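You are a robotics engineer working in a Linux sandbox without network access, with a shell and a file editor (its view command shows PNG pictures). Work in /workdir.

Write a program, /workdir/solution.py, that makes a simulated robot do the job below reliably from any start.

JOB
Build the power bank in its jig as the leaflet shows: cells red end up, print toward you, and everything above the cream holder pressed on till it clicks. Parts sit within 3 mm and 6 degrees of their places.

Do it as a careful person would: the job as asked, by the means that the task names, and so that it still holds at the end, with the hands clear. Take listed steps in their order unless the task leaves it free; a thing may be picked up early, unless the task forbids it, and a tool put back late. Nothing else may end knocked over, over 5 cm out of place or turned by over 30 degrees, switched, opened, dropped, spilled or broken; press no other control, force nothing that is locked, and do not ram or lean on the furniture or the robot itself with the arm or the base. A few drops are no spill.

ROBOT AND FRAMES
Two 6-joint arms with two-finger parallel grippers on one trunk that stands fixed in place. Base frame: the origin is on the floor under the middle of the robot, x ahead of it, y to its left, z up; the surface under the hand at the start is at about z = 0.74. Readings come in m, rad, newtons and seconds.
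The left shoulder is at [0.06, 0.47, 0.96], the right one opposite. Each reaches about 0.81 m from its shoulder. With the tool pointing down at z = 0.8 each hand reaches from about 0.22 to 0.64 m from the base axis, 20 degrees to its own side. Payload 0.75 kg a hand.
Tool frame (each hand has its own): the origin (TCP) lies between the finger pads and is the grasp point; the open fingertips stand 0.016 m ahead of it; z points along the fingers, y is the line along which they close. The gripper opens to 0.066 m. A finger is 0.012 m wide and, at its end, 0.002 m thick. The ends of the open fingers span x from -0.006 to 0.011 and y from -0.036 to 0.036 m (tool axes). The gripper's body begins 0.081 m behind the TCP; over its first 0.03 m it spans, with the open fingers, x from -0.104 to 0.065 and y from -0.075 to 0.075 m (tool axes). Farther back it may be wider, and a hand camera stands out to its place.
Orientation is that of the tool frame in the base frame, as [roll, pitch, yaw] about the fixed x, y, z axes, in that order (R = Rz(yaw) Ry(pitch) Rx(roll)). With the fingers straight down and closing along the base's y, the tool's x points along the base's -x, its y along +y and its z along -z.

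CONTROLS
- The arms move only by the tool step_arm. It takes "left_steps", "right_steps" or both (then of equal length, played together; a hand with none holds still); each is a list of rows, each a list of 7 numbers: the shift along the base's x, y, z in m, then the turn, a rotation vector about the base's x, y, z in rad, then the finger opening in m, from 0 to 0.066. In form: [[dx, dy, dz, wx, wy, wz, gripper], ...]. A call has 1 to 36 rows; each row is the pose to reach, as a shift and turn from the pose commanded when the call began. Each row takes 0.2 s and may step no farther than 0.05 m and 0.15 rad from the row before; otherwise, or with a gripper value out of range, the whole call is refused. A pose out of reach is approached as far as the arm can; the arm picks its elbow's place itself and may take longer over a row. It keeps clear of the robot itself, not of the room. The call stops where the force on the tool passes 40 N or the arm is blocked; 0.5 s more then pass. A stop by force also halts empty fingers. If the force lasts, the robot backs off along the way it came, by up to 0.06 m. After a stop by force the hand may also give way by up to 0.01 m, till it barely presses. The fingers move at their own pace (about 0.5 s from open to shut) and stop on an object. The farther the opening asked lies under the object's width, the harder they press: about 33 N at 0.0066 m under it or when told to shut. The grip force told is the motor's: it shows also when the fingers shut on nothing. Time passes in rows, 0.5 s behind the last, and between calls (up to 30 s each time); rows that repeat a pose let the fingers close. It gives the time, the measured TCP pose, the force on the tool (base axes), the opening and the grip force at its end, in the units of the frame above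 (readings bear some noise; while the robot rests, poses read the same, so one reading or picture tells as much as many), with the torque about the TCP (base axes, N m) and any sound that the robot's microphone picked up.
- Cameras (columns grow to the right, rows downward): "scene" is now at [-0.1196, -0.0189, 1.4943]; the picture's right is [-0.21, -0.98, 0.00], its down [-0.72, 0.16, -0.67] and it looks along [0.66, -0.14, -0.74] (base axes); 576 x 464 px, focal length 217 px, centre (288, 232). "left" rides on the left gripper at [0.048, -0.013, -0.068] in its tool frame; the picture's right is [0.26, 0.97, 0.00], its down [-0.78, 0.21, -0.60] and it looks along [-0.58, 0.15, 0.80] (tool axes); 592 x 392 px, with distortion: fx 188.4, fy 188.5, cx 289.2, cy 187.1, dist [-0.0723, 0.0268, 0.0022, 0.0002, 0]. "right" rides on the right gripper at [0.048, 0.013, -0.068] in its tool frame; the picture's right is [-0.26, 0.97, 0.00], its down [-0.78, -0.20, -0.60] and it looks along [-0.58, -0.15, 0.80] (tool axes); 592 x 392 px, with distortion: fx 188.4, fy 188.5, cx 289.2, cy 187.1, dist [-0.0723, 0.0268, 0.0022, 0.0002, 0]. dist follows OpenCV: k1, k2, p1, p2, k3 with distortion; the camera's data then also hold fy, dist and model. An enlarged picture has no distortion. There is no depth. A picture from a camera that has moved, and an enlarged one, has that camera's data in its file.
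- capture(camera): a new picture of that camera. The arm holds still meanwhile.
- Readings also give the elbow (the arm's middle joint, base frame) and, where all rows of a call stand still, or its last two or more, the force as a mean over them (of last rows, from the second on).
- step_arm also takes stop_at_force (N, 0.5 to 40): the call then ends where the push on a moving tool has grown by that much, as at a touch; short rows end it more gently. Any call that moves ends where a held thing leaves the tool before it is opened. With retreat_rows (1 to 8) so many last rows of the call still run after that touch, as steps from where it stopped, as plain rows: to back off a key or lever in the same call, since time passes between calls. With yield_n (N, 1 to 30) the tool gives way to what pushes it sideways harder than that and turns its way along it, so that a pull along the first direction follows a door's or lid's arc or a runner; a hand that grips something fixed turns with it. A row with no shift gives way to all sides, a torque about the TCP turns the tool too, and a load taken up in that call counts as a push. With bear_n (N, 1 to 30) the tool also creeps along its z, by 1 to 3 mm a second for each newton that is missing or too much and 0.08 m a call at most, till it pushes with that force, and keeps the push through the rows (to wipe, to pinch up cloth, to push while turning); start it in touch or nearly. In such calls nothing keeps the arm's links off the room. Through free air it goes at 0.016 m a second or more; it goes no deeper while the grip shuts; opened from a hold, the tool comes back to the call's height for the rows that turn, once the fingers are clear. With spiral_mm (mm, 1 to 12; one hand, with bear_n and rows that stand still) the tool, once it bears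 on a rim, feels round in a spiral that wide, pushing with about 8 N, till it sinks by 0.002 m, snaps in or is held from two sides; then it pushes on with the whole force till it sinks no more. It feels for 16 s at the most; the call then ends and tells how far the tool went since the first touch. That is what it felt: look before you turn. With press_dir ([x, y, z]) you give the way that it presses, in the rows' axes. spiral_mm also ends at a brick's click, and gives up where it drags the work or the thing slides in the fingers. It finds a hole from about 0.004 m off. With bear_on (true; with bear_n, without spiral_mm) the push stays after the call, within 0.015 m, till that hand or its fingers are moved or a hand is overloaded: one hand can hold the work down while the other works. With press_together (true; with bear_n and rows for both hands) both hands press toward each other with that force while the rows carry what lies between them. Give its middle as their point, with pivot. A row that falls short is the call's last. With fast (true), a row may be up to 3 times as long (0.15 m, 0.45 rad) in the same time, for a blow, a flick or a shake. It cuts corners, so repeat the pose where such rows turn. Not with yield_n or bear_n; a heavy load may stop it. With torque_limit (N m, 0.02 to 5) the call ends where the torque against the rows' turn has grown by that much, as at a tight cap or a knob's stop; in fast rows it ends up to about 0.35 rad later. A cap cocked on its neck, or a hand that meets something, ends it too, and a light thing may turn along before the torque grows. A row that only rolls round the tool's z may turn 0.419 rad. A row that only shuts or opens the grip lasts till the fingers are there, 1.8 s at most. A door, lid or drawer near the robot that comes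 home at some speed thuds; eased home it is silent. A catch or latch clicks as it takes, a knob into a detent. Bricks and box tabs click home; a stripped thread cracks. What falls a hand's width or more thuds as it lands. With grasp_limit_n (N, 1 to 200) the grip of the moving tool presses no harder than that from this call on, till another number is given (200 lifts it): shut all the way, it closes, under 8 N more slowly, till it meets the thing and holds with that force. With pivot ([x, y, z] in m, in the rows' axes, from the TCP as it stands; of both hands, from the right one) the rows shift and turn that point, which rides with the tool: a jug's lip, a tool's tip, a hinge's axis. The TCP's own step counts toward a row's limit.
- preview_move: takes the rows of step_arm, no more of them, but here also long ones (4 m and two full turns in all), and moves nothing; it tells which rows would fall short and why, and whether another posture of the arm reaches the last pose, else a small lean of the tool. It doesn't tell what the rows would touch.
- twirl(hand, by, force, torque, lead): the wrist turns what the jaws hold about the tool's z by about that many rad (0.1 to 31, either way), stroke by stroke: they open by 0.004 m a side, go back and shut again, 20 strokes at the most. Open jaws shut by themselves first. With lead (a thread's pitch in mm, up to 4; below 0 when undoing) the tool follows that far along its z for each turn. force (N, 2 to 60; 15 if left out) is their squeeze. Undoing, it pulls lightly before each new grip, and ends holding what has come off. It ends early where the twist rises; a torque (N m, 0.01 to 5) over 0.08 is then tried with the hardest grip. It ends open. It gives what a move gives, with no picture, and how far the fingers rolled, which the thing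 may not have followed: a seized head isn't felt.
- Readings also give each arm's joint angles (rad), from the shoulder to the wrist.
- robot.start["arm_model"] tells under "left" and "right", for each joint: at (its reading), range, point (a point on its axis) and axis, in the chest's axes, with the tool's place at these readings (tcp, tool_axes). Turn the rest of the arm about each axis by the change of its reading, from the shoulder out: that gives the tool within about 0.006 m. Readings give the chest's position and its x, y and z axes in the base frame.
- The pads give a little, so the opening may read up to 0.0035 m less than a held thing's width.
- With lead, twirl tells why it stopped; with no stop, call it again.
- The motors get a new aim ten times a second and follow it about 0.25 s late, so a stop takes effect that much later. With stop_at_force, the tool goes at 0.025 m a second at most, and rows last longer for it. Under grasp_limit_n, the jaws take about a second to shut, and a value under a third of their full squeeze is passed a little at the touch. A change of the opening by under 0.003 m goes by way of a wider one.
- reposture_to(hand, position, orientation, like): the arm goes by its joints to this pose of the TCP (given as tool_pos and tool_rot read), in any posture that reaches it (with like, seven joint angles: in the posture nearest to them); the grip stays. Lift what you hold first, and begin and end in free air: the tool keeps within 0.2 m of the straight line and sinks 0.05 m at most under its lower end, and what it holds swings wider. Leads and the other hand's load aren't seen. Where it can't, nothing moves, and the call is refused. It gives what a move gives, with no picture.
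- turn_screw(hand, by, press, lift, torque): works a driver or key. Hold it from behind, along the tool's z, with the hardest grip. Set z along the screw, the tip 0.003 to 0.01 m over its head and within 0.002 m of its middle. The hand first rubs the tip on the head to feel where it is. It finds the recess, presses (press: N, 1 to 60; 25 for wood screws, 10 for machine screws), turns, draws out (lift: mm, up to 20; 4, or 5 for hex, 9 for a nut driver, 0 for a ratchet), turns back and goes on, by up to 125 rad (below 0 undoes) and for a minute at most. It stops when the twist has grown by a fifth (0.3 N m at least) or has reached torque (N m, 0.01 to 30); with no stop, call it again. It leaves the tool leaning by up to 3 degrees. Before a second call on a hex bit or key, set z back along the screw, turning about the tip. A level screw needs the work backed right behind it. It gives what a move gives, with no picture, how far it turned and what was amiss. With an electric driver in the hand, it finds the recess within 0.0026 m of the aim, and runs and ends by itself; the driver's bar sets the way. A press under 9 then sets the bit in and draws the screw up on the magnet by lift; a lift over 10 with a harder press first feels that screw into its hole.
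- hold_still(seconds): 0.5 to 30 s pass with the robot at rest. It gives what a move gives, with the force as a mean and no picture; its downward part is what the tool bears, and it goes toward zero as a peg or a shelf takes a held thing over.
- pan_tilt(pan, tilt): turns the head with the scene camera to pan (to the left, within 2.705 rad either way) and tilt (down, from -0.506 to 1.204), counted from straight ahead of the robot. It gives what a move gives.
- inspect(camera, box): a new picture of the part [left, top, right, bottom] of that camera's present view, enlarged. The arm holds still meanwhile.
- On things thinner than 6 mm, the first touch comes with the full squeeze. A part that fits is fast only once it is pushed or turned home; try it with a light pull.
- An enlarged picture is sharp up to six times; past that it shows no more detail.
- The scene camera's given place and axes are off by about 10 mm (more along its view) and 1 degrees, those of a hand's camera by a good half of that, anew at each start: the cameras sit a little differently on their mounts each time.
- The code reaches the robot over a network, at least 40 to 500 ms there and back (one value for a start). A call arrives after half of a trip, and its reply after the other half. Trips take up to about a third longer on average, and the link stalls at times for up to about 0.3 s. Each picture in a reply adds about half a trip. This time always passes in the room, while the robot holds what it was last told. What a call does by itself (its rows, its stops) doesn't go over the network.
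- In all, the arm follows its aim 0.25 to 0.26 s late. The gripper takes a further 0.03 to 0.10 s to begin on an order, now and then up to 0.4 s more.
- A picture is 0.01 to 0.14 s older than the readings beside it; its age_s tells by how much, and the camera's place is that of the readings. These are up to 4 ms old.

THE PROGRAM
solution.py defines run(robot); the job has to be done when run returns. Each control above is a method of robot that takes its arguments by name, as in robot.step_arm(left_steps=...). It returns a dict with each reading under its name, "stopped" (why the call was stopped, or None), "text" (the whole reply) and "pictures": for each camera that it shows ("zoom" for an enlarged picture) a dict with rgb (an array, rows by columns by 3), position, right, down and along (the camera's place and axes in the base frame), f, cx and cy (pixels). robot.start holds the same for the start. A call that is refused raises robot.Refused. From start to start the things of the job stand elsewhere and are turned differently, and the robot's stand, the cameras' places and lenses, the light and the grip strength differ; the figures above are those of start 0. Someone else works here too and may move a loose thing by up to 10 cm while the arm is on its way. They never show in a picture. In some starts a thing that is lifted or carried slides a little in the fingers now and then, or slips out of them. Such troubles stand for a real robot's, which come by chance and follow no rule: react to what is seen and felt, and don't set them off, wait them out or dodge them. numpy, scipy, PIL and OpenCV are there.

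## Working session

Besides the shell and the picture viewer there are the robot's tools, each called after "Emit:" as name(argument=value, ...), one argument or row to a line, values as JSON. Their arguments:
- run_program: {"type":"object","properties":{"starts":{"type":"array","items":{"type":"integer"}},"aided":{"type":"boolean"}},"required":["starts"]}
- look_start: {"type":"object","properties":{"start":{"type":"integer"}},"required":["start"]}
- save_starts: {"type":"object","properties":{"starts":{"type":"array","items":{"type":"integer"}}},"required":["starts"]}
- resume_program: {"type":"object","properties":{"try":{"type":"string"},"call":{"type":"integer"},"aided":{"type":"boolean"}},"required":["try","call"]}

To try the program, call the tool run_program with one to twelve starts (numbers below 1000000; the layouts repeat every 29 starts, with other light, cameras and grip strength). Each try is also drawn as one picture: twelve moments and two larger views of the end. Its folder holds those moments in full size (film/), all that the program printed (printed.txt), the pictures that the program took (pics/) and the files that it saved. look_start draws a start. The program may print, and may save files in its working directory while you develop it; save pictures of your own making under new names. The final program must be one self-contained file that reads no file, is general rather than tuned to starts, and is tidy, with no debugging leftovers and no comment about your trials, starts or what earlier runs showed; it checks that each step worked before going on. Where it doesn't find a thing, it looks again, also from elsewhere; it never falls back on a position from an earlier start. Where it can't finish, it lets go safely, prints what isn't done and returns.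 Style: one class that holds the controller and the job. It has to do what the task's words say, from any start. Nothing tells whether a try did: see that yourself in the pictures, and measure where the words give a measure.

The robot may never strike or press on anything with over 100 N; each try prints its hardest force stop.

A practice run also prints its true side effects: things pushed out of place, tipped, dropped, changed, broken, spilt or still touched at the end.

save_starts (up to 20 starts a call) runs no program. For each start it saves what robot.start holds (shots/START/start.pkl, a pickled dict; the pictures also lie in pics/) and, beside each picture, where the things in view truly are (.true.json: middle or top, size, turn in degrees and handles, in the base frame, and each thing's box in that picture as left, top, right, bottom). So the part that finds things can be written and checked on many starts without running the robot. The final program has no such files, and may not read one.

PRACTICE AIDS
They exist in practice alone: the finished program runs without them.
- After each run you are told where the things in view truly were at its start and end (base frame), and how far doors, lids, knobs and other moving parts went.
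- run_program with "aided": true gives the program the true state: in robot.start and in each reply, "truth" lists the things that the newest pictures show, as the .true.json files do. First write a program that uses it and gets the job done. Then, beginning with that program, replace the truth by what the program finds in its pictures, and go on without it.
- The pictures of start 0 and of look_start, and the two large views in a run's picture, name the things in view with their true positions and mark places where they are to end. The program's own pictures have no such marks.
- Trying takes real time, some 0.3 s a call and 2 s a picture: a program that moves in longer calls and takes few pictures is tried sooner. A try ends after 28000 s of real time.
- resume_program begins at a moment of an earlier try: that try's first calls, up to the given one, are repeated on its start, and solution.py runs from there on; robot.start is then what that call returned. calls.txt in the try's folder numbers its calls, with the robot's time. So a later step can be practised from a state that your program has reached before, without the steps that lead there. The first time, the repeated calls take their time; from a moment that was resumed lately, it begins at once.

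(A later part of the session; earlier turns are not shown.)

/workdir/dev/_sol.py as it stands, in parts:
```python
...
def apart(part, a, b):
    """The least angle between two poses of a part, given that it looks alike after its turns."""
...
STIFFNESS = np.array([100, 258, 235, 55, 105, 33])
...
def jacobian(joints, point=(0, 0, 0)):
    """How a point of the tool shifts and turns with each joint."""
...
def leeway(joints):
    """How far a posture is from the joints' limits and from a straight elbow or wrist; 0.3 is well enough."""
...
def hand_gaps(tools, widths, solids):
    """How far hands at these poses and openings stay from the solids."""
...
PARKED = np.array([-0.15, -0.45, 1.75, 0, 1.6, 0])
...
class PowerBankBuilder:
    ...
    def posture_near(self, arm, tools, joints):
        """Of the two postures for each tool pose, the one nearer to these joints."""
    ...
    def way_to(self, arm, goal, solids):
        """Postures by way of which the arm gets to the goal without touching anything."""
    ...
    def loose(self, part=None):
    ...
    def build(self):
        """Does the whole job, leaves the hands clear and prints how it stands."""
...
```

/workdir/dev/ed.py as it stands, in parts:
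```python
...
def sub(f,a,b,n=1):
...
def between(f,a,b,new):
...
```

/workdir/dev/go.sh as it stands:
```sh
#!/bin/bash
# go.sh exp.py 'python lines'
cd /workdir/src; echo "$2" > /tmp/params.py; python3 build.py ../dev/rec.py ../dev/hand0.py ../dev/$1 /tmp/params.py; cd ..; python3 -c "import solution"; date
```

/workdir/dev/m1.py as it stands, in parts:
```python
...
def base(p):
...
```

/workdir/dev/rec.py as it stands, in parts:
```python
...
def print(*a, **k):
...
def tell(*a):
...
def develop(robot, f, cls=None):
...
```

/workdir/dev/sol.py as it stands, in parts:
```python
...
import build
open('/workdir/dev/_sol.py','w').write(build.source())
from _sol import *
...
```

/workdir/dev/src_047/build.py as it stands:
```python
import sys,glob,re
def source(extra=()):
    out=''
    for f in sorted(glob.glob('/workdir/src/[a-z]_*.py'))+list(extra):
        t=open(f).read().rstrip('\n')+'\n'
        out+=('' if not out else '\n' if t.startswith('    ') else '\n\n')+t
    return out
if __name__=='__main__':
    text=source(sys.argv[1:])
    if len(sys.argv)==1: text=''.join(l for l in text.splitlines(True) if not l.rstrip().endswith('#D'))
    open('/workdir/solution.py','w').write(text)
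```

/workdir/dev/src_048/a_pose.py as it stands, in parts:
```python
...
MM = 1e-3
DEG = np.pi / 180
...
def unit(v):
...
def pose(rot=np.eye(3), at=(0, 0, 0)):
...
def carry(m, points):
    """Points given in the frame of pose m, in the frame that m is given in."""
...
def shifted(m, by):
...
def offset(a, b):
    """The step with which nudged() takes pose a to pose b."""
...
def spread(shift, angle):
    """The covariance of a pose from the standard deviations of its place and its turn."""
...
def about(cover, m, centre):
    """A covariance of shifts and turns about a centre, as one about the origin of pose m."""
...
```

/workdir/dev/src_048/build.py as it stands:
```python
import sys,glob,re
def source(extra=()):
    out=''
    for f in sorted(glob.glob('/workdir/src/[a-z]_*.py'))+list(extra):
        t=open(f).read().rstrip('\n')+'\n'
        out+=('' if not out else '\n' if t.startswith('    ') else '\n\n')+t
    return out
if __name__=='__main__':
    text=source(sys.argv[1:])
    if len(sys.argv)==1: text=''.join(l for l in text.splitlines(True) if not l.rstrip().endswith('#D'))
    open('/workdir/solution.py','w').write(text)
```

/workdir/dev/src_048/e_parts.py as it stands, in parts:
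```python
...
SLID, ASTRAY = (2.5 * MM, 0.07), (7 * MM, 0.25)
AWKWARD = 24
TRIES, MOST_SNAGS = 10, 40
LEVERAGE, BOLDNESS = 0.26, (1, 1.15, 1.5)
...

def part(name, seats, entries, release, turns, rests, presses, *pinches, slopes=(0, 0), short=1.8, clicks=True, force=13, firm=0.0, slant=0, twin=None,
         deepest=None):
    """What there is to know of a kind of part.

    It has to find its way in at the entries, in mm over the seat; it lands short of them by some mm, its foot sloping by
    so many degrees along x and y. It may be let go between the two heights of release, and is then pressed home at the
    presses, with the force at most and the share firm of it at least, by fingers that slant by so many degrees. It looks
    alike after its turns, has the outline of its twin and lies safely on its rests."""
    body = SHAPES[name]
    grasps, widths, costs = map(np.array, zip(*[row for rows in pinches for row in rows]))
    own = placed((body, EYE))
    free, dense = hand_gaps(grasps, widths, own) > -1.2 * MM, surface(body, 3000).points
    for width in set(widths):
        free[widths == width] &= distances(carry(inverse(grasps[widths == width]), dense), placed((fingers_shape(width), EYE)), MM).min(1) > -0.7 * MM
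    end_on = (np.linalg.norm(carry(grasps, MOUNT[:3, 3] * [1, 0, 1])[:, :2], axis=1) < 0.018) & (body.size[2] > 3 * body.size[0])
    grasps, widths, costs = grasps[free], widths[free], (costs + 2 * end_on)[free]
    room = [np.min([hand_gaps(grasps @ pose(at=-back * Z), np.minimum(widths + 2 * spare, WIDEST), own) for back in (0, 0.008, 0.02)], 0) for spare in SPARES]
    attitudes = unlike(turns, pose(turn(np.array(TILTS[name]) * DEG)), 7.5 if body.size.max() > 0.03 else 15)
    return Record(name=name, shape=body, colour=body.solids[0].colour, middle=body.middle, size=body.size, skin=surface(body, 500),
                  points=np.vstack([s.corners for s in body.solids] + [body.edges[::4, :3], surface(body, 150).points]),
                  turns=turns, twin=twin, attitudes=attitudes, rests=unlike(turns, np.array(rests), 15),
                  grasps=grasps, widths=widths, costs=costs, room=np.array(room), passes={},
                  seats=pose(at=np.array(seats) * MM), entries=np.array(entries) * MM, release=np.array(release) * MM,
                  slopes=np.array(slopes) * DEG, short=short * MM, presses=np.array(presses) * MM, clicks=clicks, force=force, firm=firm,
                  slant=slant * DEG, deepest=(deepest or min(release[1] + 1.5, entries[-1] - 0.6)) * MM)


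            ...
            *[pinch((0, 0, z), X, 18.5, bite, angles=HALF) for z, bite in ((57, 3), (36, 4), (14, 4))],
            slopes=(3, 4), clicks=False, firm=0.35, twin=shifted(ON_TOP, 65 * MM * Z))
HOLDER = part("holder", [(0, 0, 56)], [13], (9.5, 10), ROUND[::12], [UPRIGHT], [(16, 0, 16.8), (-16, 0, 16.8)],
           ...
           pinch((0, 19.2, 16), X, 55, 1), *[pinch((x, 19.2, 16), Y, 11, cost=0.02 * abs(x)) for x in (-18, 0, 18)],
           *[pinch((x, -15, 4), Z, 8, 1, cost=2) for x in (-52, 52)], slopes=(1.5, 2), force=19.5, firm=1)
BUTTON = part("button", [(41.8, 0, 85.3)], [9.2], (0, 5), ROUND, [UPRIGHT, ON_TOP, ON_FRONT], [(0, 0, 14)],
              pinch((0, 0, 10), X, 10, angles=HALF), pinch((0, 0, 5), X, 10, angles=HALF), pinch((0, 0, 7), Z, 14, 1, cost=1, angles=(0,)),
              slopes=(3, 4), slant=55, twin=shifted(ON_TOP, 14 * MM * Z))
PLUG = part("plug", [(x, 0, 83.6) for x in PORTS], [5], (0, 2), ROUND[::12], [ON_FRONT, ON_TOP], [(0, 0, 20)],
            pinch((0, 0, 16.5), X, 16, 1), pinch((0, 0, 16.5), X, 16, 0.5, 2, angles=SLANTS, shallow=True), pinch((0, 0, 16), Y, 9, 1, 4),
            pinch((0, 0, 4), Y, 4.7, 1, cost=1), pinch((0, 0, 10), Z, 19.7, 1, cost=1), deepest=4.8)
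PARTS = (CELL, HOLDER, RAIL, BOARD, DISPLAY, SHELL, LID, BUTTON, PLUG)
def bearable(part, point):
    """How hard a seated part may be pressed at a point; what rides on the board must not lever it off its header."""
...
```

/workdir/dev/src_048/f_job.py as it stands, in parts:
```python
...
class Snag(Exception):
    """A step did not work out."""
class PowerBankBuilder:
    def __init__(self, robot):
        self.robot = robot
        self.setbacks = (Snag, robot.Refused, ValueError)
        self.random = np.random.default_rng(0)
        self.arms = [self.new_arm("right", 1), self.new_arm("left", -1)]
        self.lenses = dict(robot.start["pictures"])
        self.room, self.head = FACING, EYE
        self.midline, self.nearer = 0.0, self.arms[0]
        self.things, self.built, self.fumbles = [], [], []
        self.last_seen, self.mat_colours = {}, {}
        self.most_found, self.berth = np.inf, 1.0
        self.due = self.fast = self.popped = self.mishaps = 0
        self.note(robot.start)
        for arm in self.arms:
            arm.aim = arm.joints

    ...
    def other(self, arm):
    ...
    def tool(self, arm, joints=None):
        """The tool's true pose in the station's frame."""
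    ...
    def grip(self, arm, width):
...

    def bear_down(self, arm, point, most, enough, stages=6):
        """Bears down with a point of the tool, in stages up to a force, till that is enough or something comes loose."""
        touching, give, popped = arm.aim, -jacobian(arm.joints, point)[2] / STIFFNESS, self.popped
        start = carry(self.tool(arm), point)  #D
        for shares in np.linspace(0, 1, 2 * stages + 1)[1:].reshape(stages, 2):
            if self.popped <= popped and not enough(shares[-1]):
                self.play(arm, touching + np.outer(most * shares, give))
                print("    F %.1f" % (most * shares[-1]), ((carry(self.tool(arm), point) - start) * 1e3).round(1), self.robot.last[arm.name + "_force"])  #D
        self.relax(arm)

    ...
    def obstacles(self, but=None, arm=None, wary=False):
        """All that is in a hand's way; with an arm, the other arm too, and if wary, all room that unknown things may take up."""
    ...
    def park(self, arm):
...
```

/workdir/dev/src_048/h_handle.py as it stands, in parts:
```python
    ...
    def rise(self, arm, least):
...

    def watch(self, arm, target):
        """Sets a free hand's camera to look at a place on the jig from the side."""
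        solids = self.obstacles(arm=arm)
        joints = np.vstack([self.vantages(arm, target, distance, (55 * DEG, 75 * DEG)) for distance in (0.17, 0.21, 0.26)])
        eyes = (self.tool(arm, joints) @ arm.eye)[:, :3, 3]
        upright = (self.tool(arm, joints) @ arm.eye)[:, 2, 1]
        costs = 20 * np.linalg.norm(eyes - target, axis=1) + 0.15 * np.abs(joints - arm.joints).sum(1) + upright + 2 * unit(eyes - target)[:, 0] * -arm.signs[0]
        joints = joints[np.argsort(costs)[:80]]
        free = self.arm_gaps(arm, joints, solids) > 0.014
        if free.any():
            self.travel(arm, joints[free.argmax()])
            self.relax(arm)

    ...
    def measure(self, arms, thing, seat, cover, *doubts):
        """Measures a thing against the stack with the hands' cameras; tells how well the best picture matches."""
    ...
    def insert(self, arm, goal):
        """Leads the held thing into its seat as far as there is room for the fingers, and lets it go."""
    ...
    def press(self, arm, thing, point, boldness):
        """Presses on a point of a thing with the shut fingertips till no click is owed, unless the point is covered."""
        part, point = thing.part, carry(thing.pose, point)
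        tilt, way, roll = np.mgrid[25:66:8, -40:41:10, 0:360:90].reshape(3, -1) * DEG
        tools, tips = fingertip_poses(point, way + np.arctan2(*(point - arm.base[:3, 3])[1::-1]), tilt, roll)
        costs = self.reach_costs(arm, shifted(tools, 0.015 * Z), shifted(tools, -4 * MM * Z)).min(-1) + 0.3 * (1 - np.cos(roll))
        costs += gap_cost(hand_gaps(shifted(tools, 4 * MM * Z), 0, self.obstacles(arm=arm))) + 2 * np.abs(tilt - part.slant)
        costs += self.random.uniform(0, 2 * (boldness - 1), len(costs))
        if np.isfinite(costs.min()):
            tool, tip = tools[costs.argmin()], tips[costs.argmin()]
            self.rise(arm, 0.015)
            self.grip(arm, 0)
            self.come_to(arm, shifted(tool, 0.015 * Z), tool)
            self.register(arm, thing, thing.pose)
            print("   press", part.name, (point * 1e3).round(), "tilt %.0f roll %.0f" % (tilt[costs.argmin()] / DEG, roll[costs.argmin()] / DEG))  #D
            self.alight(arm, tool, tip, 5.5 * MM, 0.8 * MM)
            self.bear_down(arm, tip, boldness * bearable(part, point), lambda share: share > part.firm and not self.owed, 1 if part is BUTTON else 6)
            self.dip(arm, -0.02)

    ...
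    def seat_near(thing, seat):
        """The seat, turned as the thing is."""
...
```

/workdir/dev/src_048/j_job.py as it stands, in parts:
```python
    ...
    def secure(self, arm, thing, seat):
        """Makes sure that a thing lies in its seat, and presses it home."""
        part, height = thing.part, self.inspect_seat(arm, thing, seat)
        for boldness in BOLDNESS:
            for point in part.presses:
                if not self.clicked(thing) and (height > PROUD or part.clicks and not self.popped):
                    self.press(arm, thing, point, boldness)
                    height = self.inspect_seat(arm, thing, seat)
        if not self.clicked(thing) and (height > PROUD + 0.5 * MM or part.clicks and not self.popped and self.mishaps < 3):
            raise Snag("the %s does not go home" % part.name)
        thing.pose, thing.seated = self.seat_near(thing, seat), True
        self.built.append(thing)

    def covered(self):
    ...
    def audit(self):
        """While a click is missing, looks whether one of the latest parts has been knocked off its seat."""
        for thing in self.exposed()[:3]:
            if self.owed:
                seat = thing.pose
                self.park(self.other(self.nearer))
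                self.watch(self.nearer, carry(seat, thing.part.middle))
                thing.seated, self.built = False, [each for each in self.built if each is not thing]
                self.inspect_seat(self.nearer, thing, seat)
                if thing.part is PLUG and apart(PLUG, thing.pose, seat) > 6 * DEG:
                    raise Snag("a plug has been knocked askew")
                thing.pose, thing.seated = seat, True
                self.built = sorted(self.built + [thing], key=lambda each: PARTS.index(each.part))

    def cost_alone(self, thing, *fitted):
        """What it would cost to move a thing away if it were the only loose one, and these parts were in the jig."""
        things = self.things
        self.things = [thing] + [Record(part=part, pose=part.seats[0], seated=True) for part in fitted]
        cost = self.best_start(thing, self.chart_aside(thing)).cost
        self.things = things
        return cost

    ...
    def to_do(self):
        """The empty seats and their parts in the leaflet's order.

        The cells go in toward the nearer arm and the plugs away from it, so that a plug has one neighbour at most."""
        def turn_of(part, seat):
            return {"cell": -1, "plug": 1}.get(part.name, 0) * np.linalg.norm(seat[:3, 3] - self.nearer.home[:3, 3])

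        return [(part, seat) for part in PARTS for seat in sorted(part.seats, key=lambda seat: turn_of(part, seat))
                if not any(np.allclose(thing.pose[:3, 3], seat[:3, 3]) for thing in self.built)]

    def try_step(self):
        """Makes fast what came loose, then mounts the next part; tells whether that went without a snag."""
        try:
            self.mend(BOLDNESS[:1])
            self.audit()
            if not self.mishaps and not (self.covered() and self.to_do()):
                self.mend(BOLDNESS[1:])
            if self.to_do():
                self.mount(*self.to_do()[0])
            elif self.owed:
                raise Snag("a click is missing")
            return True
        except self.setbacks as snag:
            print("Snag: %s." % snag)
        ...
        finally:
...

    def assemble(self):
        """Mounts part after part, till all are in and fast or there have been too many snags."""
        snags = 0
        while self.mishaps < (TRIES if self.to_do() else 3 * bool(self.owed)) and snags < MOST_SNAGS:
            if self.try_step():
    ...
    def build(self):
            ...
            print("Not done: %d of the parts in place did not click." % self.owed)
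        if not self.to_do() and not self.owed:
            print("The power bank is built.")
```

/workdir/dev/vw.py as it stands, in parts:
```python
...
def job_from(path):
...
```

```bash
cd /workdir; for s in 406 408 440; do echo "#### $s"; awk '/^== plug/{p=1} p' runs/049_start$s/log.txt | grep -v "chart\|start \|examined\|vote\| far \| near \| at \|stack\|opening\|move \|lowest\|in hand\|scene\|right white\|left white" | cut -c1-150 | head -75; done
```

```text
#### 406
== plug 7
REFUSED reposture_to it found no way there; nothing moved
REFUSED reposture_to it found no way there; nothing moved
   212   thing 0.70/56 [ 0.2 -0.1 -0. ] [-5. -2.  1.] sd [0.2 0.6 0.2] [12.  8. 14.]
   213   thing 0.65/41 [ 0.1  0.6 -0.1] [10.  1.  4.] sd [0.2 0.2 0.1] [9. 8. 9.]
   alight 218 [-0.6  0.7  3.7] [0.7 0.2 0.9]
    F 2.2 [ 0.3  0.2 -0.2] [-3.3, -3.9, 5.1]
    F 4.3 [ 0.4  0.2 -1.3] [-3.7, -4.8, 5.8]
    F 6.5 [ 0.6  0.3 -2. ] [0.2, 0.9, 7.8]
  SOUND 222 heard snap
    F 8.7 [ 0.3 -0.5 -4.7] [-1.9, -1.5, 9.3]
   jab 223 [-0.7 -0.5  0.8] [-8. -4.  2.]
   226   thing 0.84/52 [ 0.5 -0.3  0.8] [ 23.  72. -10.] sd [0.2 0.6 0.3] [15. 11. 18.]
   seated 0.84 [  0.5  -0.3   0.8  23.   71.9 -10.1]
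lean 7 ok True 226 owed 0 oard(-1 -1 -16 yaw 0 tilt 0)
   press plug [ -2.   0. 104.] tilt 33 roll 0
   alight 241 [-0.5  0.8  5.8] [-1.   1.4  2.2]
    F 2.2 [-0.8  0.5 -0.3] [-0.7, 1.8, 5.0]
    F 4.3 [-1.6 -0.7 -1.4] [-2.0, -0.9, 5.8]
    F 6.5 [-2.6 -1.8 -3.2] [-8.2, -6.2, 5.3]
    F 8.7 [-4.  -2.1 -5.5] [-1.5, 0.8, 8.6]
    F 10.8 [-4.1 -2.2 -6.3] [-0.9, 1.7, 7.9]
   249   thing 0.75/55 [ 0.6  0.1 -2.6] [  62. -118.   66.] sd [0.3 0.6 0.5] [16. 15. 17.]
vision [   0.619    0.14    -2.552   61.94  -117.685   66.311]
  pressed -1 249 owed 0 oard(-1 -1 -16 yaw 0 tilt 0)
   press plug [  8.  -0. 104.] tilt 33 roll 0
   alight 263 [-1.1  0.4  5.2] [0.5 0.2 0.7]
    F 2.2 [ 2.3  0.  -4.4] [-4.2, -4.5, 1.8]
    F 4.3 [ 2.8 -0.5 -5.1] [1.8, 0.6, 6.4]
    F 6.5 [ 4.8 -0.  -7.5] [-1.5, -2.9, 6.9]
    F 8.7 [  8.3  -1.  -16.7] [-4.0, -3.9, 3.7]
    F 10.8 [  9.3  -3.1 -22. ] [-8.3, -7.2, 3.9]
   271   thing 0.74/54 [ 0.6 -0.4 -3.4] [ 46. -19.   9.] sd [0.5 0.6 0.4] [18. 19. 24.]
vision [  0.598  -0.363  -3.415  46.262 -19.489   9.253]
  pressed 1 271 owed 0 oard(-1 0 -16 yaw 0 tilt 0)
== plug -10
Snag: out of the right arm's reach.
   294 down  [-0.9 -0.6 -2.2] [ 1. -0.  0.] 
lean -10 ok False 297 owed 1 oard(-1 0 -16 yaw 0 tilt 0)
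== plug 0
   319   thing 0.76/34 [ 0.1  0.1 -0.1] [ 4. -1. -1.] sd [0.7 0.3 0.3] [11. 11. 14.]
   320   thing 0.70/59 [-0.2  0.1 -0.1] [ 9. -3.  4.] sd [0.3 0.1 0.1] [6. 8. 8.]
   alight 324 [-0.5  0.7  3.7] [-1.7  1.1  0.2]
    F 2.2 [ 0.  -0.3  0. ] [-12.7, -6.7, 5.4]
    F 4.3 [ 0.1 -0.3 -0.1] [-3.9, -1.2, 5.8]
    F 6.5 [ 0.1 -0.1 -0.8] [8.2, 4.5, 11.6]
    F 8.7 [ 0.3 -0.4 -0.9] [-8.0, -4.1, 10.7]
  SOUND 329 heard snap
    F 10.8 [ 1.6  0.3 -5.2] [8.4, 5.8, 11.4]
   jab 330 [ 0.6 -0.6  2.9] [-12.  -1.  -6.]
   333   thing 0.91/42 [-0.1 -0.  -0.9] [ 28.  24. -15.] sd [0.6 0.3 0.4] [15. 11. 10.]
   seated 0.91 [ -0.1  -0.   -0.9  27.5  24.  -14.7]
lean 0 ok True 333 owed 0 oard(4 0 -14 yaw -1 tilt 3)
   press plug [-22.   0. 104.] tilt 41 roll 0
   alight 343 [-0.3  0.6  5.6] [ 0.  -0.9 -0. ]
    F 1.9 [-0.9 -0.3 -0.9] [-4.1, -4.8, 5.3]
    F 3.9 [-1.7 -0.7 -1.9] [0.1, -0.4, 7.0]
    F 5.8 [-1.9 -1.3 -2.4] [-5.0, -3.9, 7.6]
    F 7.7 [-2.3 -1.5 -3.2] [-4.5, -4.2, 8.9]
    F 9.6 [-2.6 -1.1 -3.8] [4.6, 3.4, 12.4]
   351   thing 0.70/55 [ 0.2  0.  -2.5] [ 90. -91.  86.] sd [0.4 0.6 0.5] [20. 16. 22.]
vision [  0.21    0.042  -2.491  89.996 -90.888  86.231]
  pressed -1 351 owed 0 oard(3 0 -14 yaw -1 tilt 3)
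== plug 4
REFUSED reposture_to it found no way there; nothing moved
REFUSED reposture_to it found no way there; nothing moved
   412   thing 0.73/32 [ 1.4  0.4 -0.5] [ 22. -61. -52.] sd [1.7 0.5 0.4] [16. 23. 58.]
   413   thing 0.77/62 [ 0.5 -0.   0.1] [  8. -11.  10.] sd [0.4 0.1 0.2] [6. 9. 9.]
   alight 422 [-0.5  0.7  3. ] [-0.8  0.8  1.9]
    F 2.2 [-0.1 -0.7 -0.3] [-5.9, -3.5, 5.0]
    F 4.3 [-0.4 -0.4 -1.7] [4.2, 2.6, 6.1]
    F 6.5 [ 0.1 -0.4 -2.4] [-10.3, -4.4, 7.2]
    F 8.7 [-0.1 -0.3 -2.7] [2.9, 1.4, 8.0]
  SOUND 427 heard snap
    F 10.8 [ 0.9  0.1 -6.3] [6.8, 4.3, 8.9]
#### 408
== plug -7
   287   thing 0.74/46 [-0.3  0.2  0.2] [ 2. -0.  6.] sd [0.4 0.2 0.7] [ 6. 14.  9.]
   288   thing 0.73/36 [ 0.2 -0.1 -0. ] [ 4. -4. -0.] sd [0.3 0.1 0.3] [ 5. 11.  7.]
   alight 300 [-0.8 -0.2  3.1] [-1.2  0.   1.4]
    F 2.2 [-0.2  0.2 -0.7] [1.7, 2.6, 5.1]
    F 4.3 [-0.2  0.2 -1.8] [1.8, 2.8, 7.3]
    F 6.5 [ 0.   0.1 -2.3] [-7.9, -8.4, 8.3]
  SOUND 304 heard snap
    F 8.7 [ 1.6 -0.4 -8.3] [-3.7, -5.3, 8.0]
   jab 305 [-0.7 -0.  -2.9] [-10.  -5.   2.]
   308   thing 0.92/42 [-0.3 -0.3 -1.8] [  7. -41.  32.] sd [0.4 0.4 1. ] [13. 20. 11.]
   seated 0.92 [ -0.3  -0.3  -1.8   6.6 -41.2  32. ]
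lean -7 ok True 308 owed 0 oard(0 -1 -16 yaw 0 tilt 0)
   press plug [  8.  -0. 104.] tilt 33 roll 0
   alight 323 [-0.8  0.8  5.7] [ 0.6  0.4 -1.5]
    F 2.2 [ 0.1  0.4 -0.6] [-7.4, -6.4, 3.2]
    F 4.3 [ 0.3  1.1 -1.5] [4.7, 2.9, 7.3]
    F 6.5 [ 0.8  0.8 -2.2] [-6.1, -4.9, 8.0]
    F 8.7 [ 1.2  0.8 -2.6] [-2.3, -2.2, 10.0]
    F 10.8 [ 1.3  1.  -2.6] [-0.9, -2.3, 12.2]
   331   thing 0.73/53 [-0.2 -0.3 -3.4] [34. 61.  5.] sd [0.5 0.6 0.6] [19. 17. 20.]
vision [-0.154 -0.289 -3.357 34.145 61.321  5.278]
  pressed 1 331 owed 0 oard(0 0 -16 yaw 0 tilt 0)
   press plug [ -2.   0. 104.] tilt 33 roll 0
   alight 338 [-0.2  0.6  3.5] [ 0.9 -0.5 -2.5]
    F 2.2 [-0.8 -0.7 -0.9] [-10.2, -6.7, 3.4]
    F 4.3 [-1.1 -0.1 -1.4] [5.7, 4.9, 7.7]
    F 6.5 [-0.8 -0.7 -1.4] [-9.7, -6.6, 7.3]
    F 8.7 [-1.  -0.2 -1.5] [7.4, 6.5, 13.2]
    F 10.8 [-0.9 -0.5 -1.5] [-0.6, -0.1, 14.6]
   346   thing 0.68/53 [-0.  -0.2 -3.8] [40. 16. 23.] sd [0.4 0.6 0.6] [18. 16. 18.]
vision [-0.032 -0.195 -3.767 40.137 15.955 22.875]
  pressed -1 346 owed 0 oard(1 0 -16 yaw 0 tilt 0)
== plug 10
   370   thing 0.68/41 [-0.2 -0.3  0.3] [-4. -0.  1.] sd [0.8 0.2 0.2] [ 9. 10. 14.]
   371   thing 0.73/49 [-1.6  0.4 -0.2] [-4.  5. -8.] sd [0.4 0.1 0.2] [ 5.  9. 10.]
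   alight 377 [-0.5  0.3  2.6] [-0.6  0.5  1.8]
    F 2.2 [-0.2  0.5 -0.8] [4.7, 1.5, 6.8]
    F 4.3 [-0.2  0.4 -1.9] [-7.6, -2.9, 8.4]
    F 6.5 [-0.1  0.3 -2.5] [-10.2, -4.0, 10.0]
    F 8.7 [-0.2  0.6 -2.8] [4.2, 2.4, 12.5]
    F 10.8 [ 0.6  0.8 -4.5] [-2.4, 0.0, 13.1]
    F 13.0 [ 0.6  1.  -4.6] [0.7, 0.3, 14.3]
   jab 384 [ 1.  -0.7  2.6] [-1.  1. -2.]
   385   thing 0.75/31 [ 0.  -0.2  0.2] [-2. -2. 22.] sd [0.5 0.2 0.2] [16. 13. 16.]
   386   thing 0.66/53 [-0.6  0.1 -0.2] [-2. -9. -3.] sd [0.3 0.1 0.2] [ 8. 10. 11.]
   389   thing 0.63/39 [-0.1 -0.1  2.1] [ 49.  10. -30.] sd [0.7 0.2 0.2] [ 9. 24. 15.]
   seated 0.63 [ -0.1  -0.1   3.3  48.6  10.3 -30.1]
   press plug [-17.  -1. 107.] tilt 41 roll 0
   alight 400 [-0.1  1.   6. ] [0.9 1.  0.5]
    F 2.2 [-0.4  0.4 -0.2] [-1.5, -0.9, 4.2]
    F 4.3 [ 1.2  0.7 -0.7] [-6.5, -4.1, 5.6]
  SOUND 403 heard snap
    F 6.5 [ 2.6  1.1 -2.7] [-3.4, -2.9, 7.6]
   406   thing 0.38/51 [ 1.2  0.9 -0.9] [-25.  64. -11.] sd [0.4 0.6 0.5] [21. 19. 26.]
   seated 0.38 [0. 0. 0. 0. 0. 0.]
lean 10 ok True 406 owed 0 oard(1 -1 -16 yaw 0 tilt 0)
   press plug [-22.   0. 104.] tilt 41 roll 0
   alight 419 [-0.4  0.5  6.9] [-0.2 -0.3  0.9]
    F 1.9 [-0.1  0.5 -0.1] [-11.6, -7.2, 3.1]
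    F 3.9 [-0.9 -0.  -0.5] [-8.8, -5.6, 5.6]
    F 5.8 [-1.8 -0.8 -1.7] [-7.1, -4.9, 7.8]
    F 7.7 [-3.  -1.3 -3.2] [-5.8, -3.3, 6.8]
    F 9.6 [-3.3 -1.9 -3.9] [-4.9, -1.8, 8.6]
   427   thing 0.81/56 [ 0.  -0.1 -1.3] [80. 98. 50.] sd [0.3 0.6 0.5] [21. 12. 15.]
vision [ 0.028 -0.081 -1.253 79.673 97.673 49.959]
  pressed -1 427 owed 0 oard(0 -1 -16 yaw 0 tilt 0)
== plug -4
   450   thing 0.83/42 [-0.2 -0.2 -0.1] [-1. -1.  3.] sd [0.3 0.3 0.6] [ 6. 14.  9.]
   451   thing 0.68/41 [-0.1  0.2 -0.7] [ 0. -1.  1.] sd [0.3 0.1 0.2] [ 5. 12.  8.]
   alight 457 [-0.5  0.2  2.8] [-0.1  0.1  1.4]
    F 2.2 [-0.  -0.  -1.3] [-5.2, -7.1, 6.3]
    F 4.3 [-0.1 -0.1 -2.2] [-5.5, -8.1, 6.5]
  SOUND 460 heard snap
    F 6.5 [-0.3 -0.3 -4.7] [5.7, 6.1, 7.3]
#### 440
== plug 7
   249   thing 0.86/53 [-0.2 -0.3  0.3] [-3.  7. -5.] sd [0.2 0.4 0.5] [ 8. 10. 12.]
   250   thing 0.79/26 [ 0.1 -0.2  0.2] [-0. -1.  0.] sd [0.2 0.2 0.2] [ 7. 10. 12.]
   alight 254 [-0.3  0.3  5.2] [2.6 0.3 0.7]
    F 2.2 [ 0.3 -0.  -0.1] [-4.9, -5.6, 7.4]
    F 4.3 [ 0.8  0.1 -0.5] [-2.1, -1.1, 8.0]
    F 6.5 [ 1.   0.4 -0.7] [1.1, 2.2, 9.3]
    F 8.7 [ 1.2  0.8 -0.7] [-4.2, -4.7, 12.4]
    F 10.8 [ 1.7  1.2 -0.9] [-1.0, -1.6, 14.2]
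    F 13.0 [ 2.3  1.5 -1. ] [2.9, 3.8, 14.4]
   jab 261 [-1.4 -4.9  5.5] [  3.  -7. -12.]
   262   thing 0.84/53 [0.1 0.2 0.2] [27. 24.  9.] sd [0.2 0.4 0.5] [10.  9. 15.]
   263   thing 0.80/22 [ 0.1 -0.2  0.3] [ 5.  2. -0.] sd [0.1 0.2 0.2] [ 9.  8. 13.]
   265   thing 0.82/53 [-0.2 -0.2 -0.2] [-17.   5.   1.] sd [0.2 0.4 0.5] [ 8.  9. 11.]
   266   thing 0.75/25 [-0.   0.2  0.1] [-0. -1.  1.] sd [0.2 0.2 0.2] [ 8.  9. 11.]
   alight 275 [-0.2  0.6  4.1] [0.5 0.  1.2]
    F 2.2 [ 0.3  0.  -0.4] [0.0, -2.9, 7.1]
    F 4.3 [ 0.7  0.1 -1.4] [0.9, -1.5, 8.4]
    F 6.5 [ 0.8  0.6 -1.6] [3.8, 2.2, 9.6]
  SOUND 279 heard snap
    F 8.7 [ 0.8 -0.3 -5. ] [3.2, 1.2, 9.3]
   jab 280 [-0.9 -0.5  0.3] [ -8. -11.   0.]
   283   thing 0.88/49 [ 0.3 -0.2  0. ] [ 23.  76. -14.] sd [0.2 0.6 0.5] [18. 11. 16.]
   seated 0.88 [  0.3  -0.2   0.   23.4  76.3 -14.5]
lean 7 ok True 283 owed 0 oard(-1 0 -16 yaw 0 tilt 0)
   press plug [ -2.   0. 104.] tilt 41 roll 0
   alight 292 [-0.6  0.6  4.7] [0.3 0.4 1.1]
    F 2.2 [-0.6 -0.7 -0.7] [-6.4, -2.2, 4.8]
    F 4.3 [-1.6 -1.  -2. ] [-6.3, -2.8, 6.6]
    F 6.5 [-2.5 -2.  -4. ] [-2.7, 0.0, 6.5]
    F 8.7 [-2.2 -2.2 -4.7] [0.3, 1.3, 8.0]
    F 10.8 [-1.9 -2.2 -5.2] [-3.7, -1.2, 9.2]
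   300   thing 0.78/54 [ 0.6 -0.4 -2.9] [ 65. -28.  37.] sd [0.3 0.6 0.5] [16. 13. 19.]
vision [  0.571  -0.406  -2.919  65.112 -27.896  37.071]
  pressed -1 300 owed 0 oard(-1 0 -16 yaw 0 tilt 0)
   press plug [  8.  -0. 104.] tilt 33 roll 0
   alight 314 [-0.1  1.5  6.7] [ 0.7  0.4 -0.7]
    F 2.2 [ 0.5 -0.8 -2.8] [-9.7, -5.9, 2.3]
    F 4.3 [ 0.4  0.1 -3.1] [0.6, 0.1, 6.0]
    F 6.5 [ 0.6 -0.3 -3.3] [-9.3, -7.0, 5.1]
    F 8.7 [ 0.7  0.2 -3.8] [7.1, 3.8, 12.1]
    F 10.8 [ 0.8  0.1 -3.8] [4.1, 2.4, 12.8]
   322   thing 0.74/53 [ 0.8 -0.3 -3.3] [ 48. -17. -24.] sd [0.5 0.5 0.5] [16. 24. 23.]
vision [  0.849  -0.275  -3.282  48.492 -17.385 -23.688]
  pressed 1 322 owed 0 oard(-1 0 -16 yaw 0 tilt 0)
== plug -10
Snag: out of the right arm's reach.
   346 down  [ 0.  -0.3 -1.5] [3. 4. 3.] 
lean -10 ok False 349 owed 1 oard(-1 0 -16 yaw 0 tilt 0)
== plug 0
   370   thing 0.78/52 [-0.  -0.1  0.2] [-9. -4. -2.] sd [0.2 0.3 0.6] [ 7.  9. 10.]
   371   thing 0.68/46 [ 0.  -0.1  0.1] [-6. -2. -1.] sd [0.2 0.1 0.2] [5. 8. 8.]
   alight 377 [-0.4  0.4  4.2] [-0.7  1.   1.8]
    F 2.2 [ 0.1  0.  -1.2] [-4.5, -4.3, 5.5]
    F 4.3 [ 0.1 -0.1 -2.1] [-6.4, -6.8, 7.3]
    F 6.5 [ 0.6 -0.  -4.5] [2.1, 2.3, 5.8]
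  SOUND 381 heard snap
    F 8.7 [ 1.4 -0.1 -8.4] [1.0, -1.9, 6.8]
   jab 382 [ 1.1 -1.   0.6] [-12.   3.  -5.]
   385   thing 0.87/46 [ 0.2 -0.4 -1.8] [36.  7. -1.] sd [0.3 0.5 0.7] [18. 13. 13.]
   seated 0.87 [ 0.2 -0.4 -1.8 36.4  6.8 -1.3]
lean 0 ok True 385 owed 0 oard(0 0 -16 yaw 0 tilt 0)
   press plug [-22.   0. 104.] tilt 41 roll 0
   alight 395 [0.1 0.4 4.3] [ 2.3 -0.1 -2. ]
    F 1.9 [-0.1  0.  -0.1] [-12.0, -6.6, 3.7]
    F 3.9 [-0.5 -0.1 -0.4] [-7.8, -4.6, 6.0]
    F 5.8 [-0.2 -0.1 -1.5] [-8.6, -6.7, 6.7]
    F 7.7 [ 0.1 -0.3 -1.6] [-6.9, -5.2, 8.1]
    F 9.6 [-0.2  0.2 -2. ] [5.0, 3.4, 12.1]
   403   thing 0.69/53 [ 0.5 -0.6 -3. ] [60. 15.  8.] sd [0.4 0.6 0.6] [19. 16. 18.]
vision [ 0.508 -0.638 -2.979 59.848 15.12   7.837]
  pressed -1 403 owed 0 oard(0 0 -16 yaw 0 tilt 0)
== plug 4
   462   thing 0.80/42 [0.1 0.2 0.3] [ 9. -1. -1.] sd [0.2 0.3 0.6] [ 7. 13. 10.]
   463   thing 0.56/31 [ 0.  -0.1  0.1] [-2. -1.  1.] sd [0.2 0.2 0.2] [ 6. 12. 10.]
```

```bash
cd /workdir/dev; cat > /tmp/e.py <<'EOF'
import sys; sys.path.insert(0,'/workdir/dev')
from ed import *
# parts
sub('e_parts.py','''clicks=True, force=13, firm=0.0, slant=0, twin=None,
         deepest=None):''','''clicks=True, force=13, firm=0.0, slant=0, fork=0,
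         twin=None, deepest=None):''')
sub('e_parts.py','''    presses, with the force at most and the share firm of it at least, by fingers that slant by so many degrees. It looks
    alike after its turns, has the outline of its twin and lies safely on its rests."""''',
'''    presses, with a force of at most and at least (firm) so many newtons, by fingers that slant by so many degrees and
    stand a fork of some mm apart. It looks alike after its turns, has the outline of its twin and lies safely on its rests."""''')
sub('e_parts.py','slant=slant * DEG, deepest','slant=slant * DEG, fork=fork * MM, deepest')
sub('e_parts.py','firm=0.35','firm=4.5',0)
sub('e_parts.py','force=19.5, firm=1)','force=19.5, firm=20)')
sub('e_parts.py','cost=1), deepest=4.8)','cost=1), firm=6.7, fork=8, deepest=4.8)')
sub('e_parts.py','''AWKWARD = 24
TRIES, MOST_SNAGS = 10, 40''','''# How a clicked plug may stand in its port: it is free to lean along the row of ports.
PLAY = spread([0.7 * MM, 0.5 * MM, 1.5 * MM], [0.025, 0.09, 0.02])
AWKWARD = 24
TRIES, CHECKS, MOST_SNAGS = 10, 6, 40''')
# bear_down
between('f_job.py','    def bear_down(','        start = carry(self.tool(arm), point)  #D','''    def bear_down(self, arm, point, most, enough, stages=6, way=-Z):
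        """Bears down with a point of the tool, in stages up to a force, till that is enough or something comes loose."""
        touching, give, popped = arm.aim, way @ arm.base[:3, :3] @ jacobian(arm.joints, point)[:3] / STIFFNESS, self.popped
''')
sub('f_job.py','self.due = self.fast = self.popped = self.mishaps = 0\n','self.due = self.fast = self.popped = self.mishaps = 0\n        self.checked = False\n')
# watch
sub('h_handle.py','''    def watch(self, arm, target):
        """Sets a free hand's camera to look at a place on the jig from the side."""
        solids = self.obstacles(arm=arm)
''','''    def watch(self, arm, target, front=False):
        """Sets a free hand's camera to look at a place on the jig from its arm's side, or from the front."""
        solids, side = self.obstacles(arm=arm), -8 * Y if front else 2 * arm.signs[0] * X
''')
sub('h_handle.py','upright + 2 * unit(eyes - target)[:, 0] * -arm.signs[0]','upright - unit(eyes - target) @ side')
# press
sub('h_handle.py','''        """Presses on a point of a thing with the shut fingertips till no click is owed, unless the point is covered."""''',
'''        """Presses on a point of a thing with the fingertips till no click is owed, unless the point is covered.

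        A thing that may lean is pressed with the fingers apart and level, and drawn upright meanwhile."""''')
sub('h_handle.py','''shifted(tools, 4 * MM * Z), 0, self.obstacles(arm=arm))) + 2 * np.abs(tilt - part.slant)
''','''shifted(tools, 4 * MM * Z), part.fork, self.obstacles(arm=arm))) + 2 * np.abs(tilt - part.slant)
        costs += bool(part.fork) * (40 * (1 - np.abs(tools[:, 0, 1])) + 100 * np.abs(tools[:, 2, 1]))
''')
sub('h_handle.py','''            tool, tip = tools[costs.argmin()], tips[costs.argmin()]
            self.rise(arm, 0.015)
            self.grip(arm, 0)
''','''            tool, tip, most = tools[costs.argmin()], tips[costs.argmin()], bearable(part, point)
            push = -Z - bool(part.fork) * np.clip(2 * thing.pose[0, 2], -0.25, 0.25) * X
            self.rise(arm, 0.015)
            self.grip(arm, part.fork)
''')
sub('h_handle.py','''"tilt %.0f roll %.0f" % (tilt[costs.argmin()] / DEG, roll[costs.argmin()] / DEG))''','''"tilt %.0f way %.0f roll %.0f" % (tilt[costs.argmin()] / DEG, way[costs.argmin()] / DEG, roll[costs.argmin()] / DEG), push)''')
sub('h_handle.py','''boldness * bearable(part, point), lambda share: share > part.firm and not self.owed, 1 if part is BUTTON else 6)''',
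'''boldness * most, lambda share: share * most > part.firm and not self.owed, 1 if part is BUTTON else 6, push)''')
# job
sub('j_job.py','''        thing.pose, thing.seated = self.seat_near(thing, seat), True
''','''        thing.pose = thing.seat = self.seat_near(thing, seat)
        thing.seated = True
''')
sub('j_job.py','''                seat = thing.pose
                self.park(self.other(self.nearer))''','''                seat = thing.seat
                self.park(self.other(self.nearer))''')
sub('j_job.py','np.allclose(thing.pose[:3, 3], seat[:3, 3]) for thing in self.built','np.allclose(thing.seat[:3, 3], seat[:3, 3]) for thing in self.built')
sub('j_job.py','''    def cost_alone(''','''    def straighten(self):
        """Looks from the front whether the plugs stand upright, as a click does not tell that, and rights those that lean."""
        arm, plugs, matches = self.nearer, [thing for thing in self.built if thing.part is PLUG], []
        self.park(self.other(arm))
        self.watch(arm, carry(PLUG.seats[1], PLUG.presses[0]), front=True)
        for plug in plugs:
            plug.pose = plug.seat
            matches.append(self.measure((arm,), plug, plug.seat, about(PLAY, plug.seat, carry(plug.seat, 3 * MM * Z))))
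        leans, allowed = np.abs([plug.pose[0, 2] for plug in plugs]) / DEG, 2.5 + 0.4 * self.mishaps
        print("The plugs lean by %.1f, %.1f and %.1f degrees." % tuple(leans))
        tell("  leans", self.robot.n, np.round(matches, 2), *[np.r_[(carry(plug.pose, PLUG.presses[0]) - carry(plug.seat, PLUG.presses[0])) * 1e3, offset(plug.seat, plug.pose)[3:] / DEG].round(1) for plug in plugs])  #D
        for plug, lean in zip(plugs, leans):
            if lean > allowed:
                self.press(arm, plug, PLUG.presses[0], 1 + 0.05 * self.mishaps)
                plug.pose = plug.seat
        if leans.max() > allowed or min(matches) < 0.45:
            raise Snag("the plugs need another look")

    def cost_alone(''')
sub('j_job.py','''        """Makes fast what came loose, then mounts the next part; tells whether that went without a snag."""''',
'''        """Makes fast what came loose, then mounts the next part or checks the whole; tells whether that went without a snag."""''')
sub('j_job.py','''            elif self.owed:
                raise Snag("a click is missing")
            return True''','''            else:
                self.straighten()
                if self.owed:
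                    raise Snag("a click is missing")
                self.checked = True
            return True''')
sub('j_job.py','''till all are in and fast or there''','''till all are in, fast and upright or there''')
sub('j_job.py','while self.mishaps < (TRIES if self.to_do() else 3 * bool(self.owed)) and snags < MOST_SNAGS:','while not self.checked and self.mishaps < (TRIES if self.to_do() else CHECKS) and snags < MOST_SNAGS:')
sub('j_job.py','''        if not self.to_do() and not self.owed:
            print("The power bank is built.")''','''        if not self.to_do() and not self.owed:
            print("The power bank is built." if self.checked else "Not done: the plugs were not seen to stand upright.")''')
EOF
./py /tmp/e.py; cat py; cat sol.py; grep -n "def spread" -A6 ../src/a_pose.py; grep -n "def about" -A8 ../src/a_pose.py; grep -n "class Record" -A6 ../src/a_pose.py
```

```text
#!/bin/bash
cd /workdir/dev; OMP_NUM_THREADS=1 PYTHONPATH=.:$PYTHONPATH python3 "$@"
import sys; sys.path.insert(0,'/workdir/src')
import build
open('/workdir/dev/_sol.py','w').write(build.source())
from _sol import *
import _sol
68:def spread(shift, angle):
69-    """The covariance of a pose from the standard deviations of its place and its turn."""
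70-    return np.diag(np.square(np.r_[np.broadcast_to(shift, 3), np.broadcast_to(angle, 3)]))
71-
72-
73-def about(cover, m, centre):
74-    """A covariance of shifts and turns about a centre, as one about the origin of pose m."""
73:def about(cover, m, centre):
74-    """A covariance of shifts and turns about a centre, as one about the origin of pose m."""
75-    lever = np.eye(6)
76-    lever[:3, 3:] = np.cross(np.eye(3), m[:3, 3] - centre).T
77-    return lever @ cover @ lever.T
78-
79-
80-def turned(cover, rot):
81-    """A covariance given in the axes rot, in the axes that rot is given in."""
```

```bash
cd /workdir/dev; cat > /tmp/t.py <<'EOF'
import sys,glob; sys.path.insert(0,'/workdir/dev')
from vw import *
import _sol
_sol.tell=print
class R: n=0
for run in ('047_start409','047_start415','047_start418','047_start433','047_start406'):
    f=sorted(glob.glob('/workdir/runs/%s/state_*.pkl'%run))[-1]
    job=job_from(f[len('/workdir/runs/'):]); job.robot=R()
    print(run,job.nearer.name,len(job.built))
    def travel(arm,j,wary=False):
        job.way_to(arm,j,job.obstacles(arm=arm)); arm.joints=j
    job.travel=travel
    for name in ('relax','rise','grip','register','bear_down','dip'): setattr(job,name,lambda *a,**k:None)
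    def alight(arm,tool,tip,*a):
        j=job.posture_near(arm,tool,arm.joints); print('      joints',j,'leeway %.2f'%leeway(j),'y',tool[:3,1],'gap %.1f'%(1e3*hand_gaps(shifted(tool,4*MM*Z)[None],.008,job.obstacles(arm=arm))[0]), 'gap0 %.1f'%(1e3*hand_gaps(tool[None],.008,job.obstacles(but=t,arm=arm))[0]))
        J=arm.base[:3,:3]@jacobian(j,tip)[:3]; print('      compliance mm/N',(J/STIFFNESS@J.T*1e3).round(1).tolist())
    job.alight=alight
    arm=job.nearer
    for k in range(3):
        arm.joints=PARKED
        T=carry(PLUG.seats[1], PLUG.presses[0]); job.watch(arm,T,True); e=job.tool(arm)@arm.eye
        print('   eye',(e[:3,3]-T)*1e3,'down',e[:3,1],'tip',(job.tool(arm)[:3,3]-T)*1e3)
    for t in job.built:
        if t.part is PLUG: job.press(arm,t,PLUG.presses[0],1)
EOF
./py /tmp/t.py
```

```text
047_start409 right 19
   eye [  28.4  -160.03   49.83] down [-0.69 -0.63 -0.35] tip [ -7.61 -92.98  10.42]
   eye [  12.72 -158.29   60.69] down [ 0.58 -0.57 -0.58] tip [ 25.12 -89.82  10.65]
   eye [  12.  -163.3   45.7] down [ 0.74 -0.47 -0.48] tip [ 29.56 -88.81   7.12]
   press plug [  3.   0. 104.] tilt 41 way -30 roll 0 [-0. -0. -1.]
      joints [ 0.72  1.    0.74 -0.51  0.89  0.92] leeway 0.54 y [-1.   -0.09  0.  ] gap 4.0 gap0 3.9
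      compliance mm/N [[3.8, 2.2, -0.5], [2.2, 2.1, 0.7], [-0.5, 0.7, 2.7]]
   press plug [-17.   0. 104.] tilt 49 way -30 roll 0 [-0. -0. -1.]
      joints [ 0.76  1.    0.82 -0.73  0.76  1.12] leeway 0.63 y [-0.99 -0.11  0.  ] gap 4.0 gap0 3.0
      compliance mm/N [[3.8, 2.2, -0.5], [2.2, 2.1, 0.7], [-0.5, 0.7, 2.8]]
   press plug [-37.   0. 104.] tilt 49 way -30 roll 0 [-0. -0. -1.]
      joints [ 0.78  1.07  0.68 -0.68  0.81  1.05] leeway 0.48 y [-0.99 -0.14  0.  ] gap 4.0 gap0 2.9
      compliance mm/N [[3.8, 2.4, -0.5], [2.4, 2.3, 0.7], [-0.5, 0.7, 2.9]]
047_start415 left 12
   eye [ -25.36 -161.21   47.62] down [ 0.7  -0.61 -0.37] tip [  11.74 -104.57    8.81]
   eye [ -10.39 -162.66   48.31] down [-0.73 -0.48 -0.48] tip [-33.49 -99.8    8.23]
   eye [  -7.12 -160.3    56.14] down [-0.61 -0.56 -0.56] tip [ -27.57 -101.53    9.05]
047_start418 right 19
   eye [  30.23 -159.95   49.03] down [ 0.72 -0.43 -0.55] tip [ 34.89 -87.17   3.02]
   eye [ -19.44 -156.54   63.39] down [ 0.38 -0.7  -0.61] tip [  0.94 -93.59   8.1 ]
   eye [  13.14 -159.83   56.41] down [-0.72 -0.59 -0.38] tip [-18.56 -90.74  15.71]
   press plug [  3.   0. 104.] tilt 41 way -30 roll 0 [-0. -0. -1.]
      joints [ 0.72  1.01  0.72 -0.51  0.9   0.85] leeway 0.53 y [-1.   -0.09  0.  ] gap 4.0 gap0 3.9
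      compliance mm/N [[3.8, 2.2, -0.4], [2.2, 2.0, 0.7], [-0.4, 0.7, 2.7]]
   press plug [-17.   0. 104.] tilt 49 way -30 roll 0 [-0. -0. -1.]
      joints [ 0.77  1.    0.81 -0.72  0.77  1.05] leeway 0.62 y [-0.99 -0.11  0.  ] gap 4.0 gap0 3.0
      compliance mm/N [[3.8, 2.2, -0.5], [2.2, 2.1, 0.7], [-0.5, 0.7, 2.8]]
   press plug [-37.   0. 104.] tilt 49 way -30 roll 0 [-0. -0. -1.]
      joints [ 0.78  1.07  0.66 -0.67  0.82  0.98] leeway 0.47 y [-0.99 -0.14  0.  ] gap 4.0 gap0 2.9
      compliance mm/N [[3.8, 2.4, -0.5], [2.4, 2.2, 0.7], [-0.5, 0.7, 2.9]]
047_start433 left 19
   eye [ -14.87 -163.33   44.76] down [ 0.86 -0.5  -0.13] tip [ 19.96 -92.84  11.88]
   eye [ -18.96 -159.21   56.5 ] down [-0.57 -0.55 -0.61] tip [-31.47 -89.99   8.39]
   eye [   4.45 -161.87   51.75] down [-0.62 -0.58 -0.53] tip [-21.99 -92.64   9.67]
   press plug [-37.   0. 104.] tilt 41 way 30 roll 0 [-0. -0. -1.]
      joints [-0.75  1.    0.75  0.59  0.88 -0.88] leeway 0.55 y [-1.    0.09  0.  ] gap 4.0 gap0 3.9
      compliance mm/N [[3.8, -2.1, 0.4], [-2.1, 2.0, 0.7], [0.4, 0.7, 2.7]]
   press plug [-17.   0. 104.] tilt 49 way 30 roll 0 [-0. -0. -1.]
      joints [-0.79  0.99  0.83  0.81  0.75 -1.09] leeway 0.64 y [-0.99  0.11  0.  ] gap 4.0 gap0 3.0
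      compliance mm/N [[3.8, -2.2, 0.5], [-2.2, 2.0, 0.7], [0.5, 0.7, 2.8]]
   press plug [  3.   0. 104.] tilt 49 way 30 roll 0 [-0. -0. -1.]
      joints [-0.81  1.07  0.69  0.76  0.8  -1.01] leeway 0.50 y [-0.99  0.14  0.  ] gap 4.0 gap0 2.9
      compliance mm/N [[3.8, -2.4, 0.5], [-2.4, 2.2, 0.7], [0.5, 0.7, 2.9]]
047_start406 right 19
   eye [   9.19 -163.41   45.96] down [-0.85 -0.49 -0.19] tip [-25.39 -96.45  13.27]
   eye [  14.67 -159.65   56.54] down [ 0.62 -0.54 -0.57] tip [ 31.04 -95.37   8.08]
   eye [  -4.91 -160.51   55.79] down [ 0.52 -0.62 -0.59] tip [ 17.99 -98.77   6.68]
   press plug [  3.   0. 104.] tilt 41 way -30 roll 0 [-0. -0. -1.]
      joints [ 0.76  0.98  0.79 -0.6   0.83  0.91] leeway 0.59 y [-0.99 -0.1   0.  ] gap 4.0 gap0 3.9
      compliance mm/N [[3.8, 2.2, -0.5], [2.2, 2.1, 0.7], [-0.5, 0.7, 2.8]]
   press plug [-17.   0. 104.] tilt 49 way -30 roll 0 [-0. -0. -1.]
      joints [ 0.8   0.98  0.86 -0.83  0.7   1.11] leeway 0.67 y [-0.99 -0.13  0.  ] gap 4.0 gap0 2.9
      compliance mm/N [[3.7, 2.3, -0.5], [2.3, 2.1, 0.6], [-0.5, 0.6, 2.9]]
   press plug [-37.   0. 104.] tilt 49 way -30 roll 0 [-0. -0. -1.]
      joints [ 0.82  1.05  0.73 -0.77  0.75  1.04] leeway 0.53 y [-0.99 -0.15  0.  ] gap 4.0 gap0 2.8
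      compliance mm/N [[3.7, 2.5, -0.5], [2.5, 2.3, 0.6], [-0.5, 0.6, 3.0]]
```

```bash
cd /workdir; find runs -maxdepth 1 -type l -delete; mv runs/049_* /tmp/keep/; cat > dev/x13.py <<'EOF'
class Full(Dev):
    report = []
    def try_step(self):
        part, seat = (self.to_do() or [(Record(name='check'), EYE)])[0]; n = self.robot.n
        if n > LIMIT + 200 * (not self.to_do()): raise Snag('call limit')
        print('==', part.name, (seat[:3, 3] * 1e3).round(), 'call', n, 'real %.0f' % (time.time() - self.robot.t0), 'owed', self.owed, 'try', self.mishaps)
        ok = super().try_step()
        self.report.append('%s%s:%d' % (part.name[:2], '' if ok else '!', self.robot.n - n))
        return ok
def exp(job):
    try: job.build()
    finally: tell(' '.join(job.report), 'owed', job.owed, 'left', len(job.to_do()), 'checked', job.checked)
    for thing in job.built:
        if thing.part is BUTTON:
            arm = job.nearer
            job.watch(arm, carry(thing.seat, BUTTON.presses[0]), True)
            m = job.measure((arm,), thing, thing.seat, about(spread([.7 * MM, .7 * MM, 1.5 * MM], [.08, .08, .01]), thing.seat, carry(thing.seat, 3 * MM * Z)))
            tell('button', job.robot.n, '%.2f' % m, (offset(thing.seat, thing.pose) * np.repeat([1e3, 1 / DEG], 3)).round(1))
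            job.park(arm)
def run(robot): develop(robot, exp, Full)
EOF
cd dev; ./go.sh x13.py "LIMIT=1500"; du -sh /workdir; df -h /tmp | tail -1; cp -r ../src src_050
```

```text
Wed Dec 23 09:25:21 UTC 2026
141M	/workdir
/dev/vda        252G   15G   67G  18% /
```

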